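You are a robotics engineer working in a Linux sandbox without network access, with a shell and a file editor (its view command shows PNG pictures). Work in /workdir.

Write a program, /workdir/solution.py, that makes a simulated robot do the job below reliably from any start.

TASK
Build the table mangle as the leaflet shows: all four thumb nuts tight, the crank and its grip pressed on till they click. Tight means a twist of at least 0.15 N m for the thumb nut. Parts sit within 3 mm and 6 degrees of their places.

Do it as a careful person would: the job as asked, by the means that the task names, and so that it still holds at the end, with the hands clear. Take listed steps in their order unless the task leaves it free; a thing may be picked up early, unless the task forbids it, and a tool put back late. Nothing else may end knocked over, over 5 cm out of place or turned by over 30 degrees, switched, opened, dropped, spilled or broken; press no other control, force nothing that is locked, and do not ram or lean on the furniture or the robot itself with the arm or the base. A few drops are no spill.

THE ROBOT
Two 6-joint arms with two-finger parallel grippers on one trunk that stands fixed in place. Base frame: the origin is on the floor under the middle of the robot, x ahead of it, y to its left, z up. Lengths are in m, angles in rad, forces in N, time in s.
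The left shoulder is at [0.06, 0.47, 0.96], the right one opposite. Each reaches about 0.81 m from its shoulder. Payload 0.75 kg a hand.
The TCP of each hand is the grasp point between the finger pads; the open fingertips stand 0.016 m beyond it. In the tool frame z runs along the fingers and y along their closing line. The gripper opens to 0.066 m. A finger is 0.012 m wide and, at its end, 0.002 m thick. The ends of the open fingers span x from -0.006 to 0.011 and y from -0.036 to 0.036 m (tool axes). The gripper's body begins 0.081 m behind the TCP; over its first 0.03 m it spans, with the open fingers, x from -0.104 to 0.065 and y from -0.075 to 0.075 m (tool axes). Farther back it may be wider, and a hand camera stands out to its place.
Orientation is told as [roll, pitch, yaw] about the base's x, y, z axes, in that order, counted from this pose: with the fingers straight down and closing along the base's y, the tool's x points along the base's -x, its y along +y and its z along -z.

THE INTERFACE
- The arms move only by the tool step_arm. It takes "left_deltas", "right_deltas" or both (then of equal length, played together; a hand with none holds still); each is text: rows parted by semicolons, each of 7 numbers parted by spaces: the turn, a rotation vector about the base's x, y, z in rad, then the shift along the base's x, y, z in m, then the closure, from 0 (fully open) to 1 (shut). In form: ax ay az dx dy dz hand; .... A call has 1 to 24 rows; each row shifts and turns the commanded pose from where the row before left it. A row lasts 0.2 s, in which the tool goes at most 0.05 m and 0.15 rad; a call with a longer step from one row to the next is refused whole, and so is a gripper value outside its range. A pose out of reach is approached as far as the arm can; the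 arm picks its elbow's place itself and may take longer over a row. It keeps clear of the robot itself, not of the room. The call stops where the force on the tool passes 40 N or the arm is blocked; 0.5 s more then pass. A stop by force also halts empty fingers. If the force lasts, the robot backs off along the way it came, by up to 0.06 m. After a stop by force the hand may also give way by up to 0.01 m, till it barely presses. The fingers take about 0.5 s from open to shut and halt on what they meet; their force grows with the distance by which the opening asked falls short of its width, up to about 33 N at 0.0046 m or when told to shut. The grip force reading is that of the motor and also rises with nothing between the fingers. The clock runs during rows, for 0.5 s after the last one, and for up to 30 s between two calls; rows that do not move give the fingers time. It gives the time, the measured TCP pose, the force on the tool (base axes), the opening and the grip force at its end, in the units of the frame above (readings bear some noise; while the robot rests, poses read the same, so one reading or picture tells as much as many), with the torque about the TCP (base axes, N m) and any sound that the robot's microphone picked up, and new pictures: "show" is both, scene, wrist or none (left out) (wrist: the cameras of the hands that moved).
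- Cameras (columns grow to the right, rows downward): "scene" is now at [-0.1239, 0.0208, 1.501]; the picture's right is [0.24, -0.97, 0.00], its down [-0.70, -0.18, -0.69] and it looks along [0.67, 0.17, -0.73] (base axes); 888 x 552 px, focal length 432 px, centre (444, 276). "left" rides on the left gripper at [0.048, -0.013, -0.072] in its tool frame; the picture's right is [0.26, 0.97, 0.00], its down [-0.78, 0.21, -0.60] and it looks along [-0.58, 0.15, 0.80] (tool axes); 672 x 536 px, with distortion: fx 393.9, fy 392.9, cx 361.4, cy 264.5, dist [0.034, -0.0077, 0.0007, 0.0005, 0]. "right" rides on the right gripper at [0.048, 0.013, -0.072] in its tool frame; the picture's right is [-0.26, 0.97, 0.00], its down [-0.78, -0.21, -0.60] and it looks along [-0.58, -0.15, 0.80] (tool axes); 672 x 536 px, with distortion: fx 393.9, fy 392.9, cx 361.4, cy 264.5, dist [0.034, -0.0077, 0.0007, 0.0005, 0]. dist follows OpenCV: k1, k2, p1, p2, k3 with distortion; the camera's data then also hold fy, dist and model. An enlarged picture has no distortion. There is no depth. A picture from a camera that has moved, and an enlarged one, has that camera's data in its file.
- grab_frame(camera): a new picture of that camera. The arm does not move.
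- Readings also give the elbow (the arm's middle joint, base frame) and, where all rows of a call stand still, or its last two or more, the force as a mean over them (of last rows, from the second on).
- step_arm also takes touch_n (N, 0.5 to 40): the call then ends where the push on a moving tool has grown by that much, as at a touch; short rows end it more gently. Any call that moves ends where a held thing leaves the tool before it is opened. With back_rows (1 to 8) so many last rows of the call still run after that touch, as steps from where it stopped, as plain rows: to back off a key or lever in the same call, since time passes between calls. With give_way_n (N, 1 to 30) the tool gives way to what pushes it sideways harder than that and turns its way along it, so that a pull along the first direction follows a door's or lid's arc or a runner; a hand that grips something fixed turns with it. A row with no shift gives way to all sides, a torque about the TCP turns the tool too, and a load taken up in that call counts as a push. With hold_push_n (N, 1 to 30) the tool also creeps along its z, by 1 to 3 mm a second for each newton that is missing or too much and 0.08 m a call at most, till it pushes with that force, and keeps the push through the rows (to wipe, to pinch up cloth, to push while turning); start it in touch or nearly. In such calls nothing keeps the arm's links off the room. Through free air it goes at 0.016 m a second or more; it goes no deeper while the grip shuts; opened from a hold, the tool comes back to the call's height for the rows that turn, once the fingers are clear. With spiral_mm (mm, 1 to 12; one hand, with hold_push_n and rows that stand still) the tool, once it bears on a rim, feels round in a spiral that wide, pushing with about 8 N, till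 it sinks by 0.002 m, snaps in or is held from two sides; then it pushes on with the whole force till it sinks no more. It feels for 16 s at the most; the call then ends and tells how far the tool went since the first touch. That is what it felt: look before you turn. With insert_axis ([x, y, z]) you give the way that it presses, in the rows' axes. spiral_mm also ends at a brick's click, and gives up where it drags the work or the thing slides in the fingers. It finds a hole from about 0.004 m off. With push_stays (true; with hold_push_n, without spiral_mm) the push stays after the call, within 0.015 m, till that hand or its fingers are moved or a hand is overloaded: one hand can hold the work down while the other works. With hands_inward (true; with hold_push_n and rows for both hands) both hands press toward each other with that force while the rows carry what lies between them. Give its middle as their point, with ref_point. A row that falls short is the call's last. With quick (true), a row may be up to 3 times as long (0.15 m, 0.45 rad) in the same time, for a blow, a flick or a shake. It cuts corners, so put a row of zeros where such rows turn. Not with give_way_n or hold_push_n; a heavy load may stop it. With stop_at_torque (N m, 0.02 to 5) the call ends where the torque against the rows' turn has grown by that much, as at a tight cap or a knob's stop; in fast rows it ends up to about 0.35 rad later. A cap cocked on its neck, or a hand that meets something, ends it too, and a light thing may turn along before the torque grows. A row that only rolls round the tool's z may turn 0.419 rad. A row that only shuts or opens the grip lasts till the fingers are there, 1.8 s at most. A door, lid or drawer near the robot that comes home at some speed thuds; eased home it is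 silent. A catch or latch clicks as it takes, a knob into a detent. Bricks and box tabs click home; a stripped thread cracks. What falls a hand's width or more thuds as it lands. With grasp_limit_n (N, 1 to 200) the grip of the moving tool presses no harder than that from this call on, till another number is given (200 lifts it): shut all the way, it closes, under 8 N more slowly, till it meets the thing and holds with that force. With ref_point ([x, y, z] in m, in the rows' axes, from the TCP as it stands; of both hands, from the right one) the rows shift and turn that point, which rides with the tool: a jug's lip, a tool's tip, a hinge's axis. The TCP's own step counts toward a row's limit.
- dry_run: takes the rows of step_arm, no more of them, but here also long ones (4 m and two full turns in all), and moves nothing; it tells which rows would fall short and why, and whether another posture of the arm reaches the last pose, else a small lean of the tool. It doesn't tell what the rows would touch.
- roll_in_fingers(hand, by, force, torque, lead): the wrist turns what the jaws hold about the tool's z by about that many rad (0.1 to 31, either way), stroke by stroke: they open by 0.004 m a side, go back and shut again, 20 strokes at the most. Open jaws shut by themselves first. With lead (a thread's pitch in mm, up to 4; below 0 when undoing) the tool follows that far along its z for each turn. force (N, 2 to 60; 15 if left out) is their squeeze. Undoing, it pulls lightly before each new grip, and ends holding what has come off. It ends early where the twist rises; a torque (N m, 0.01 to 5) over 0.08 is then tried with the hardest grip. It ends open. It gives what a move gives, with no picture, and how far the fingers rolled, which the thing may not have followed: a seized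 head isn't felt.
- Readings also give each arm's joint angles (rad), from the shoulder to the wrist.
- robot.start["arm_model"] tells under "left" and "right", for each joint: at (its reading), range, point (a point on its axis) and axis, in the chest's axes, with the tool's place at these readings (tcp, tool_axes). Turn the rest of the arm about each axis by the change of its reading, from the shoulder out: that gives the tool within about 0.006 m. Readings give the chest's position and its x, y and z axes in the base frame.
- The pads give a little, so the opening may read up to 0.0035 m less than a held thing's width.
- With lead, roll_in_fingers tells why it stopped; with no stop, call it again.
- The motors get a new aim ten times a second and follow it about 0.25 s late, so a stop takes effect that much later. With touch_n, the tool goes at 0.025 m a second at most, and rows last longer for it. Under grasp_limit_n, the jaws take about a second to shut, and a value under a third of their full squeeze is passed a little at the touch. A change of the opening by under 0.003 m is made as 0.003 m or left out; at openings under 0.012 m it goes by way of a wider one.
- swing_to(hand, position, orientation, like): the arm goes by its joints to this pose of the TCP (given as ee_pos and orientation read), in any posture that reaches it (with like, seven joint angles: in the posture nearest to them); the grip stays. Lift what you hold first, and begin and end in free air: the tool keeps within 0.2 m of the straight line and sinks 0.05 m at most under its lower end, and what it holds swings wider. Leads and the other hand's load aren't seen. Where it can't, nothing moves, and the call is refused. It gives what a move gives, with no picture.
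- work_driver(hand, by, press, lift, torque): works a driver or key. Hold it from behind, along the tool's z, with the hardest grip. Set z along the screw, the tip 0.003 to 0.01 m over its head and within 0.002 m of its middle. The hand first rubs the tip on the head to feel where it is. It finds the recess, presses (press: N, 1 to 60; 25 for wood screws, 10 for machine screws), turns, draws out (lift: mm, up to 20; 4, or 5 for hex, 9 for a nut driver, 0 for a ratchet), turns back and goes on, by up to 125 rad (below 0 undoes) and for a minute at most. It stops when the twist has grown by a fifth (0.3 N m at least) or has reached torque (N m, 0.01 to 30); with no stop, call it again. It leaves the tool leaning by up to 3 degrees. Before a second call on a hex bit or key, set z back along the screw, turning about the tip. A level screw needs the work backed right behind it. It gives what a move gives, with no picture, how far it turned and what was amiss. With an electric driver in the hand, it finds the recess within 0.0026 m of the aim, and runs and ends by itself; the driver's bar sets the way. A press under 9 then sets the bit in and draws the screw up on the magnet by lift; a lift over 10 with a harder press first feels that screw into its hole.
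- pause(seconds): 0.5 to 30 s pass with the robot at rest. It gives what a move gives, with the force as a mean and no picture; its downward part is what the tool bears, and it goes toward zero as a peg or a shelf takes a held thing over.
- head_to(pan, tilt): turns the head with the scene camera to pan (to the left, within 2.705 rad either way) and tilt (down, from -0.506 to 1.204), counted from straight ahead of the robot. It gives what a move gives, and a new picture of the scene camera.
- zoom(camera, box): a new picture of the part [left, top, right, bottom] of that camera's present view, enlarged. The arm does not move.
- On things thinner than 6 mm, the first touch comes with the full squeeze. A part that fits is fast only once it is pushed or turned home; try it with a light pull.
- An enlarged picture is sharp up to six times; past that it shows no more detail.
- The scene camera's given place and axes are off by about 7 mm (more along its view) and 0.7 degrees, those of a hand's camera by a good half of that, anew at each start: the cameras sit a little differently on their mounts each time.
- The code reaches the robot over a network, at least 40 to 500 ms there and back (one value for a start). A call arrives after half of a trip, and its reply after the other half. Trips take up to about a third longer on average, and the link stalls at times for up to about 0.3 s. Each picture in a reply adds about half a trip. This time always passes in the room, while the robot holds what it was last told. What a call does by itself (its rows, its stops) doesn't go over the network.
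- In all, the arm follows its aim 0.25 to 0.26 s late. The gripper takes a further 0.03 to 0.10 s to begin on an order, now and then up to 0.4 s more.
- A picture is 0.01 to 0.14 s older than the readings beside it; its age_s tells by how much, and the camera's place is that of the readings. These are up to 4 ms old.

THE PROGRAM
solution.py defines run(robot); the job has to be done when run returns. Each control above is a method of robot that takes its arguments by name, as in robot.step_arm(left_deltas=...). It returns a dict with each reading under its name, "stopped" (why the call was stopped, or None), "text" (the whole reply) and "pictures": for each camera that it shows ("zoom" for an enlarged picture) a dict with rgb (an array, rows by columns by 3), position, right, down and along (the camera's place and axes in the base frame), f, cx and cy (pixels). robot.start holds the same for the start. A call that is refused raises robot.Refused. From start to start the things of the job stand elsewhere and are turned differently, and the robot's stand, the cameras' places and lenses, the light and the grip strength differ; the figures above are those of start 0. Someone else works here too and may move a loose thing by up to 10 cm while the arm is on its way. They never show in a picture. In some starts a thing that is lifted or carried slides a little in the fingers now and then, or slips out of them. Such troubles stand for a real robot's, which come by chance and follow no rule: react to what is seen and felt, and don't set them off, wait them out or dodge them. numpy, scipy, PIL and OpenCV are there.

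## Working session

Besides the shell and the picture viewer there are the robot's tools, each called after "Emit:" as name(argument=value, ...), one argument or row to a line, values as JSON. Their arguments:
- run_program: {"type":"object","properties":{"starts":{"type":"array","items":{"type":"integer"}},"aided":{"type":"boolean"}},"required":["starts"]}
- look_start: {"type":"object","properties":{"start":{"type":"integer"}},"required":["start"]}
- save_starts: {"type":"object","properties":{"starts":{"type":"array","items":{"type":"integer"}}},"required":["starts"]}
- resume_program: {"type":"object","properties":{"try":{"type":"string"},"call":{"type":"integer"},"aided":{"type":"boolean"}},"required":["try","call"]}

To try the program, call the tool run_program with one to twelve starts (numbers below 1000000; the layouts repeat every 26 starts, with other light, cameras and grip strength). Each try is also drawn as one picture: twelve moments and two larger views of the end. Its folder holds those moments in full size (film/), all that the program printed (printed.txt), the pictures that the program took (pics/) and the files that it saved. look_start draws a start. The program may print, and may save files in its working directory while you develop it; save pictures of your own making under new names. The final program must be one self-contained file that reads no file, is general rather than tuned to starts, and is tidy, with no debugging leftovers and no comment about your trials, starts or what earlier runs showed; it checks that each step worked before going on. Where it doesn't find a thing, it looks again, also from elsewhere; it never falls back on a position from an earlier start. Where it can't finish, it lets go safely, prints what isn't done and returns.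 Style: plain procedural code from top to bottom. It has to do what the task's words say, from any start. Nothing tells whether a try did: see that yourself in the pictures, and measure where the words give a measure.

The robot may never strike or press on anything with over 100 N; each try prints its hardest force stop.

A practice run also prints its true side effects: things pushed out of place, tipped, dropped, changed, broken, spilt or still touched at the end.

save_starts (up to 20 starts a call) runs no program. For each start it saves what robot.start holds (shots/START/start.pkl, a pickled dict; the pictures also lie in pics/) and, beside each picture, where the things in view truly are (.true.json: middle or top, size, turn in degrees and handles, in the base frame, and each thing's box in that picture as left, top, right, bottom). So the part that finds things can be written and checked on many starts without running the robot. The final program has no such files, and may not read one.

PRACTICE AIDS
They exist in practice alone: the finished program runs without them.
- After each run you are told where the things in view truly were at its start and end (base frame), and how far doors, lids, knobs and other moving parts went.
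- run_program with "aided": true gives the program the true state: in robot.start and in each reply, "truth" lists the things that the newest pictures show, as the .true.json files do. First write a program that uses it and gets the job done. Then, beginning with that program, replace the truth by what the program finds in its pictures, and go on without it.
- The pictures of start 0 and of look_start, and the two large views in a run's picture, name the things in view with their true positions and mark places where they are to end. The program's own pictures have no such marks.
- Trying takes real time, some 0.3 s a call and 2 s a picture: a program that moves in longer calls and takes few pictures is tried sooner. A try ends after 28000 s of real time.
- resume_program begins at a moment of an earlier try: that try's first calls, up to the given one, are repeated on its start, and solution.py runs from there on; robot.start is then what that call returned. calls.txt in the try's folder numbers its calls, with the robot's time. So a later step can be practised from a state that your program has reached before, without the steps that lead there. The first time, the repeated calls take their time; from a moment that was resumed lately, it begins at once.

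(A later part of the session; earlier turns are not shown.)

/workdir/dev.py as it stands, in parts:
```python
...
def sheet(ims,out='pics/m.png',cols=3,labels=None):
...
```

```bash
cd /workdir; cmp solution.py final_043.py && echo same; ls runs/043_start331 runs/043_start331/film; head -5 runs/043_start331/calls.txt | cut -c1-250; for s in 331 340 342 345; do echo == $s; cat runs/043_start$s/printed.txt | cut -c1-200; grep -i -c "left the tool" runs/043_start$s/calls.txt; grep -i "stopped\|snap\|thud\|heard" runs/043_start$s/calls.txt | cut -c1-60,200-330 | head -12; done; cat src/83_nuts.py | sed -n 60,120p
```

```text
same
runs/043_start331:
calls.txt
film
film.png
pics
printed.txt
solution.py

runs/043_start331/film:
00_0s.png
01_84s.png
02_139s.png
03_249s.png
04_389s.png
05_592s.png
06_860s.png
07_1062s.png
08_1312s.png
09_1704s.png
10_2103s.png
11_2459s.png
1 3.4 s step_arm
2 7.0 s step_arm
3 10.5 s step_arm
4 13.9 s step_arm
5 14.2 s grab_frame
== 331
The mangle is built.
0
== 340
The mangle is built.
0
== 342
The mangle is built.
0
== 345
The mangle is built.
0


def spin(cell, hand, nut, R, drop, follows):
    """Spins a nut down its thread by about so much, in quick strokes of the wrist with a light grip, of which it follows a share."""
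    loose, light = closure_for(NUT_OPENING), closure_for(NUT_WIDTH - 3 * MM)
    swing = swing_room(cell, hand, nut, R)
    strokes = 2 if swing > 0.41 else 3
    rolls, closures = zip(*([(-swing, loose), (-swing, light), (swing, light), (swing, light), (swing, loose)] * strokes + [(0, loose)]))
    gain = follows * strokes * 2 * swing * -R[2, 2] / (2 * np.pi) * PITCH
    for _ in range(int(drop / gain + 0.8)):
        settle(cell, hand, around_nut(nut, R), 1.8 * MM, NUT_POINT, 0.01, 0.5 * Z)
        send(cell, hand, [hand["aim"] + [0, 0, 0, 0, 0, hand["sign"] * roll] for roll in rolls], closures, quick=True)
        nut["pose"] = pose(-0.9 * min(gain, max(nut["pose"][2, 3] - NUT_SEAT, 0)) * Z) @ nut["pose"]


def wrench(cell, hand, nut, R, least):
    """One stroke round the nut's own axis with the hardest grip, of at least so many steps. Gives the twist that it took."""
    start, twist = around_nut(nut, turn(ORBIT * Z) @ R) @ pose(-0.8 * MM * X), 0.0
    glide(cell, hand, start, 10 * MM, middle_of(nut))
    settle(cell, hand, start, 1.4 * MM, NUT_POINT, 0.01, 0.5 * Z)
    set_fingers(cell, hand, 0.0)
    for count in range(4):
        if hand["width"] > NUT_WIDTH - 2.5 * MM and (count < least or twist < TIGHT):
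            orbit(cell, hand, nut, ORBIT / 2)
            twist = max(twist, (-hand["wrench"][3:] @ tool(hand)[:3, 2] - ROLL_FRICTION) / -R[2, 2])
    let_go(cell, hand, NUT_OPENING)
    return twist


def tighten(cell, hand, nut, R):
    """Wrenches a nut that spins no farther. A leaning hand feels the twist poorly, so it gives more strokes."""
    twists = [wrench(cell, hand, nut, R, 4) for _ in range(1 + int(6 * (1 + R[2, 2])))]
    while max(twists) > TIGHT / 2 and len(twists) < 5 and sum(twist > TIGHT for twist in twists) < 2:
        twists.append(wrench(cell, hand, nut, R, 1))
    glide(cell, hand, around_nut(nut, R), 10 * MM, middle_of(nut))
    return sum(twist > TIGHT for twist in twists) >= 2


def screw_on(cell, nut):
    """Spins a nut that stands on its stud down till it stops, then tightens it. False if that doesn't work."""
    hand, R = turning_stance(cell, nut)
    nut["cov"] = spread((0.7, 0.7, 1.2), 1.5)
    if hand is None or not reach_for(cell, hand, nut, inverse(nut["pose"]) @ around_nut(nut, R), NUT_WIDTH):
        return False
    set_fingers(cell, hand, NUT_OPENING)
    height, follows, stalls, tight = nut["pose"][2, 3] - NUT_SEAT, 0.9, 0, False
    while not tight and stalls < 5 and height is not None:
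        drop = np.clip(height, 0.9 * MM, 2 * MM)
        spin(cell, hand, nut, R, drop, follows)
        before, height = height, watch_nut(cell, hand, nut)
        if height is not None and height > 2 * MM:
            follows = np.clip(follows * (0.3 + 0.7 * (before - height) / drop), 0.3, 1)
        if height is not None and before - height < 0.35 * drop:
            stalls += 1
            tight = height < (2 + 0.4 * stalls) * MM and tighten(cell, hand, nut, R)
    withdraw(cell, hand)
    nut["tight"] = tight
    return tight
```

```bash
cd /workdir; cat > w98.py <<'EOF'
from dev import *
ims=[]
for s in (331,340,342,345):
    d='runs/043_start%d'%s; F=sorted(glob.glob(d+'/pics/*zoom*.png'),key=lambda f:int(os.path.basename(f).split('_')[0]))
    ims.append(Image.open(F[-2]).convert('RGB'))
sheet(ims,cols=2,labels=[331,340,342,345])
EOF
python w98.py
```

```text
(no output)
```

View /workdir/pics/m.png

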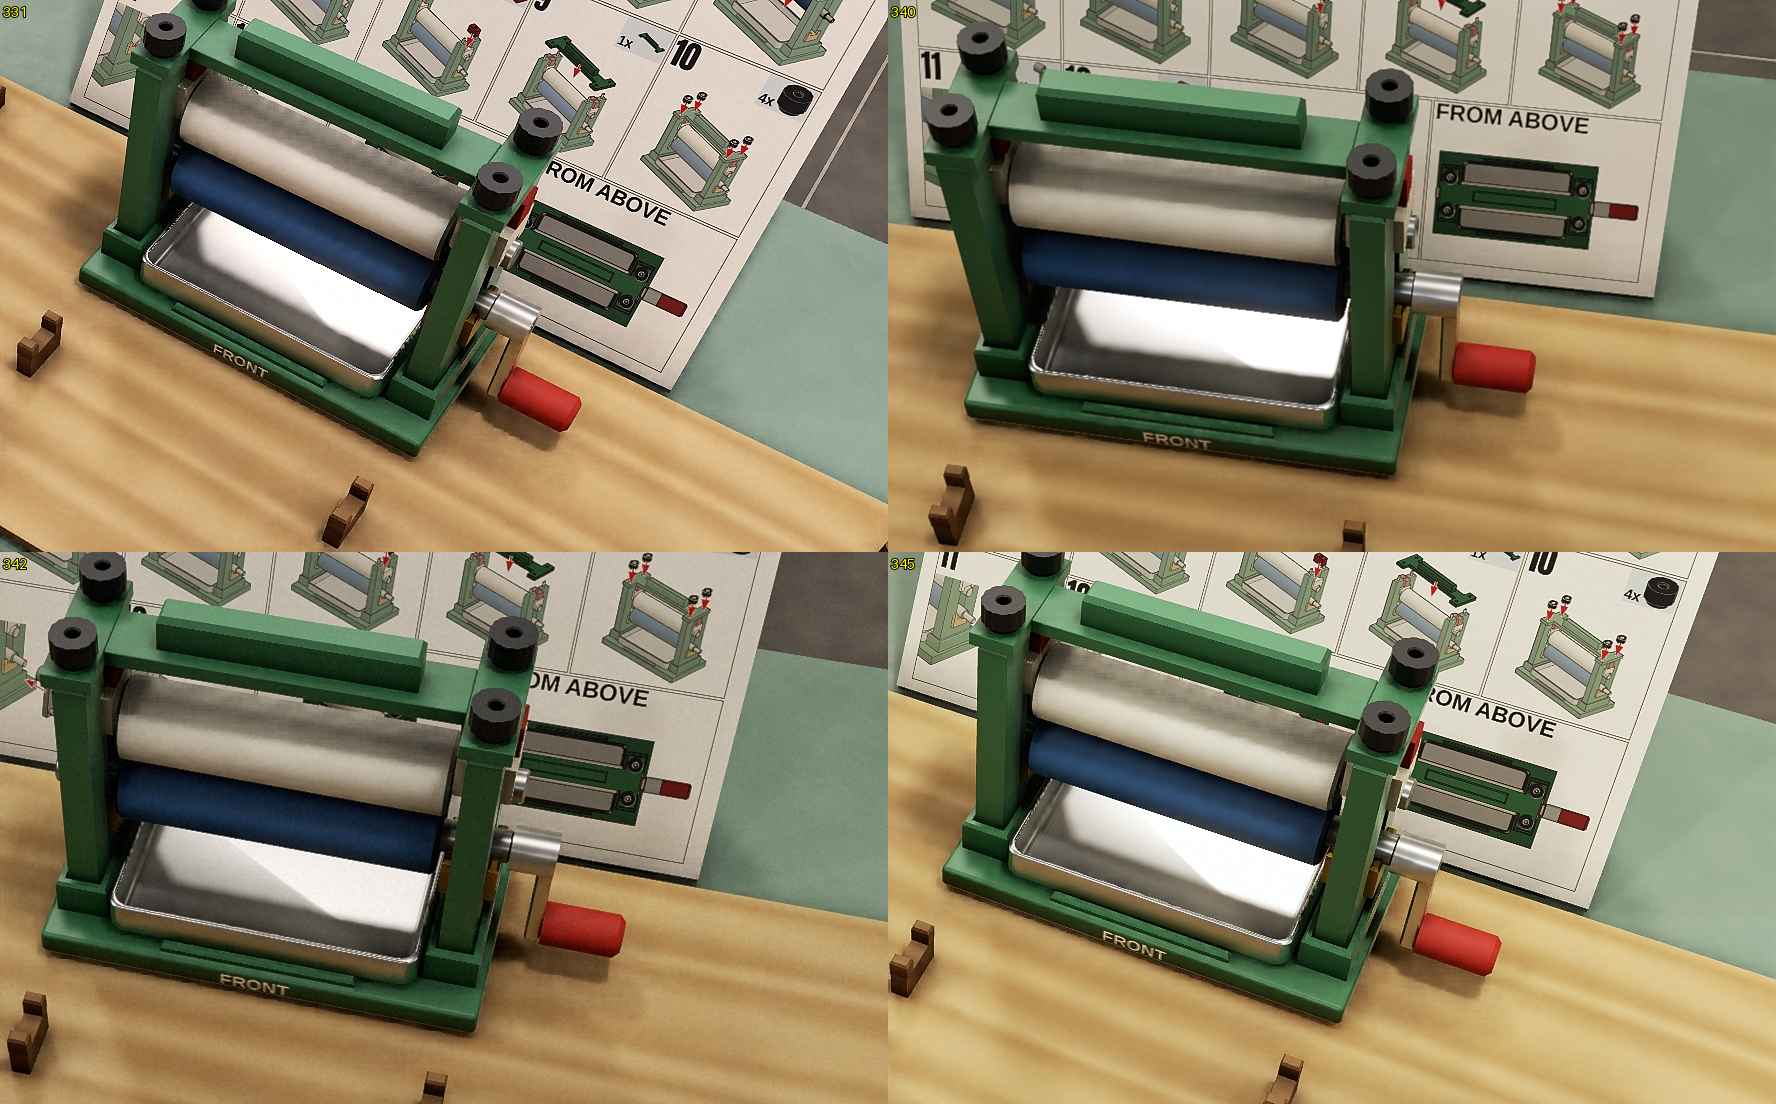

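```bash
cd /workdir; cat > w99.py <<'EOF'
from dev import *
for s in (331,340,342,345):
    L=[l.split() for l in open('runs/043_start%d/calls.txt'%s)]; n=[l[3] for l in L]
    print(s,'searches from the head at',[(L[i][0],L[i][1]) for i in range(len(n)-2) if n[i:i+3]==['zoom']*3 and n[i-1]!='zoom'], 'other', [' '.join(l) for l in L if len(l)>4][:8])
EOF
python w99.py
```

```text
331 searches from the head at [('6', '15.4')] other []
340 searches from the head at [('5', '13.9')] other []
342 searches from the head at [('5', '15.2'), ('671', '1189.1')] other []
345 searches from the head at [('5', '14.0')] other []
```

View /workdir/runs/043_start342/film.png

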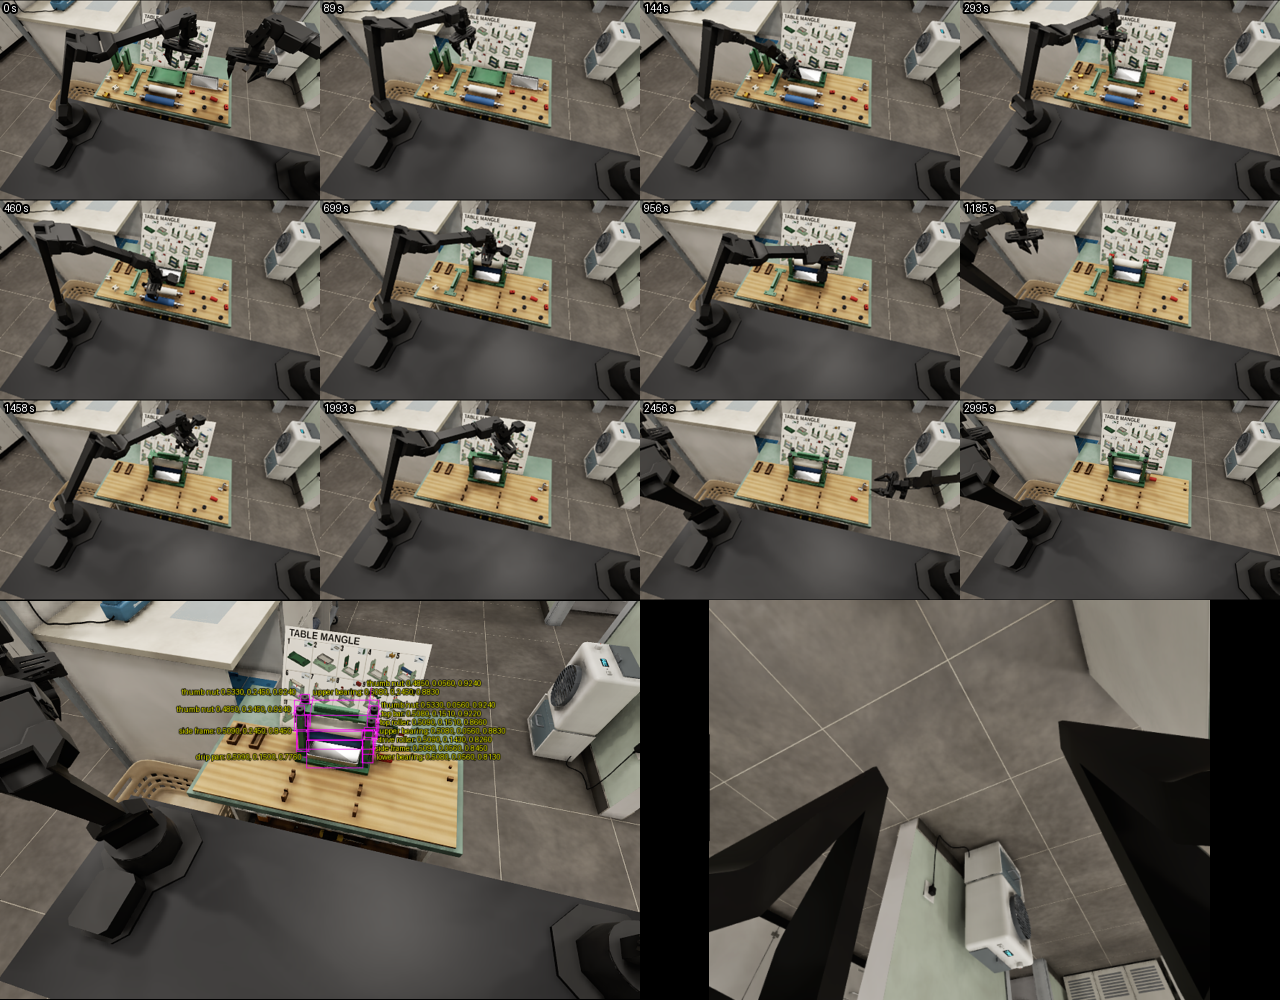

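```bash
cd /workdir && cmp solution.py final_043.py && echo same && wc -l solution.py && python -c "import ast;ast.parse(open('solution.py').read());print('parses')" && grep -nE "open\(|pickle|np\.load|imread|imwrite|truth|\.save\(" solution.py | head; ls
```

```text
same
2730 solution.py
parses
an1.py
an10.py
an11.py
an12.py
an2.py
an3.py
an4.py
an5.py
an6.py
an7.py
an8.py
an9.py
ba.pkl
ba.py
build.py
cal1.pkl
cal1.py
chk.py
dev.py
dv.py
e1.py
e10.py
e11.py
e12.py
e13.py
e2.py
e3.py
e4.py
e5.py
e6.py
e7.py
e8.py
e9.py
ed.py
final_043.py
g1.py
g2.py
g3.py
lay.py
lay2.py
lg.py
lk.py
looks.pkl
mkck.py
mkscenes.py
models_par.py
mont.py
mv.py
obs6.pkl
ov.py
ov1.py
ov2.py
pics
reg.pkl
runs
scenes.pkl
shots
solution.py
src
src_bak1
src_bak2
src_bak3
src_bak4
src_bak5
src_bak6
src_bak7
st.py
start0
t1.py
t2.py
t3.py
t9.py
tri.py
w1.py
w10.py
w11.py
w12.py
w13.py
w14.py
w15.py
w16.py
w17.py
w18.py
w19.py
w2.py
w20.py
w21.py
w22.py
w23.py
w24.py
w25.py
w26.py
w27.py
w28.py
w29.py
w3.py
w30.py
w31.py
w32.py
w33.py
w34.py
w35.py
w36.py
w37.py
w38.py
w39.py
w4.py
w40.py
w41.py
w42.py
w43.py
w44.py
w45.py
w46.py
w47.py
w48.py
w49.py
w5.py
w50.py
w51.py
w52.py
w53.py
w54.py
w55.py
w56.py
w57.py
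w58.py
w59.py
w6.py
w60.py
w61.py
w62.py
w63.py
w64.py
w65.py
w66.py
w67.py
w68.py
w69.py
w7.py
w70.py
w71.py
w72.py
w8.py
w80.py
w81.py
w82.py
w83.py
w84.py
w85.py
w86.py
w87.py
w88.py
w89.py
w9.py
w90.py
w91.py
w92.py
w93.py
w94.py
w95.py
w96.py
w97.py
w98.py
w99.py
w9p.py
x1.py
x2.py
x3.py
x4.py
x5.py
x6.py
```

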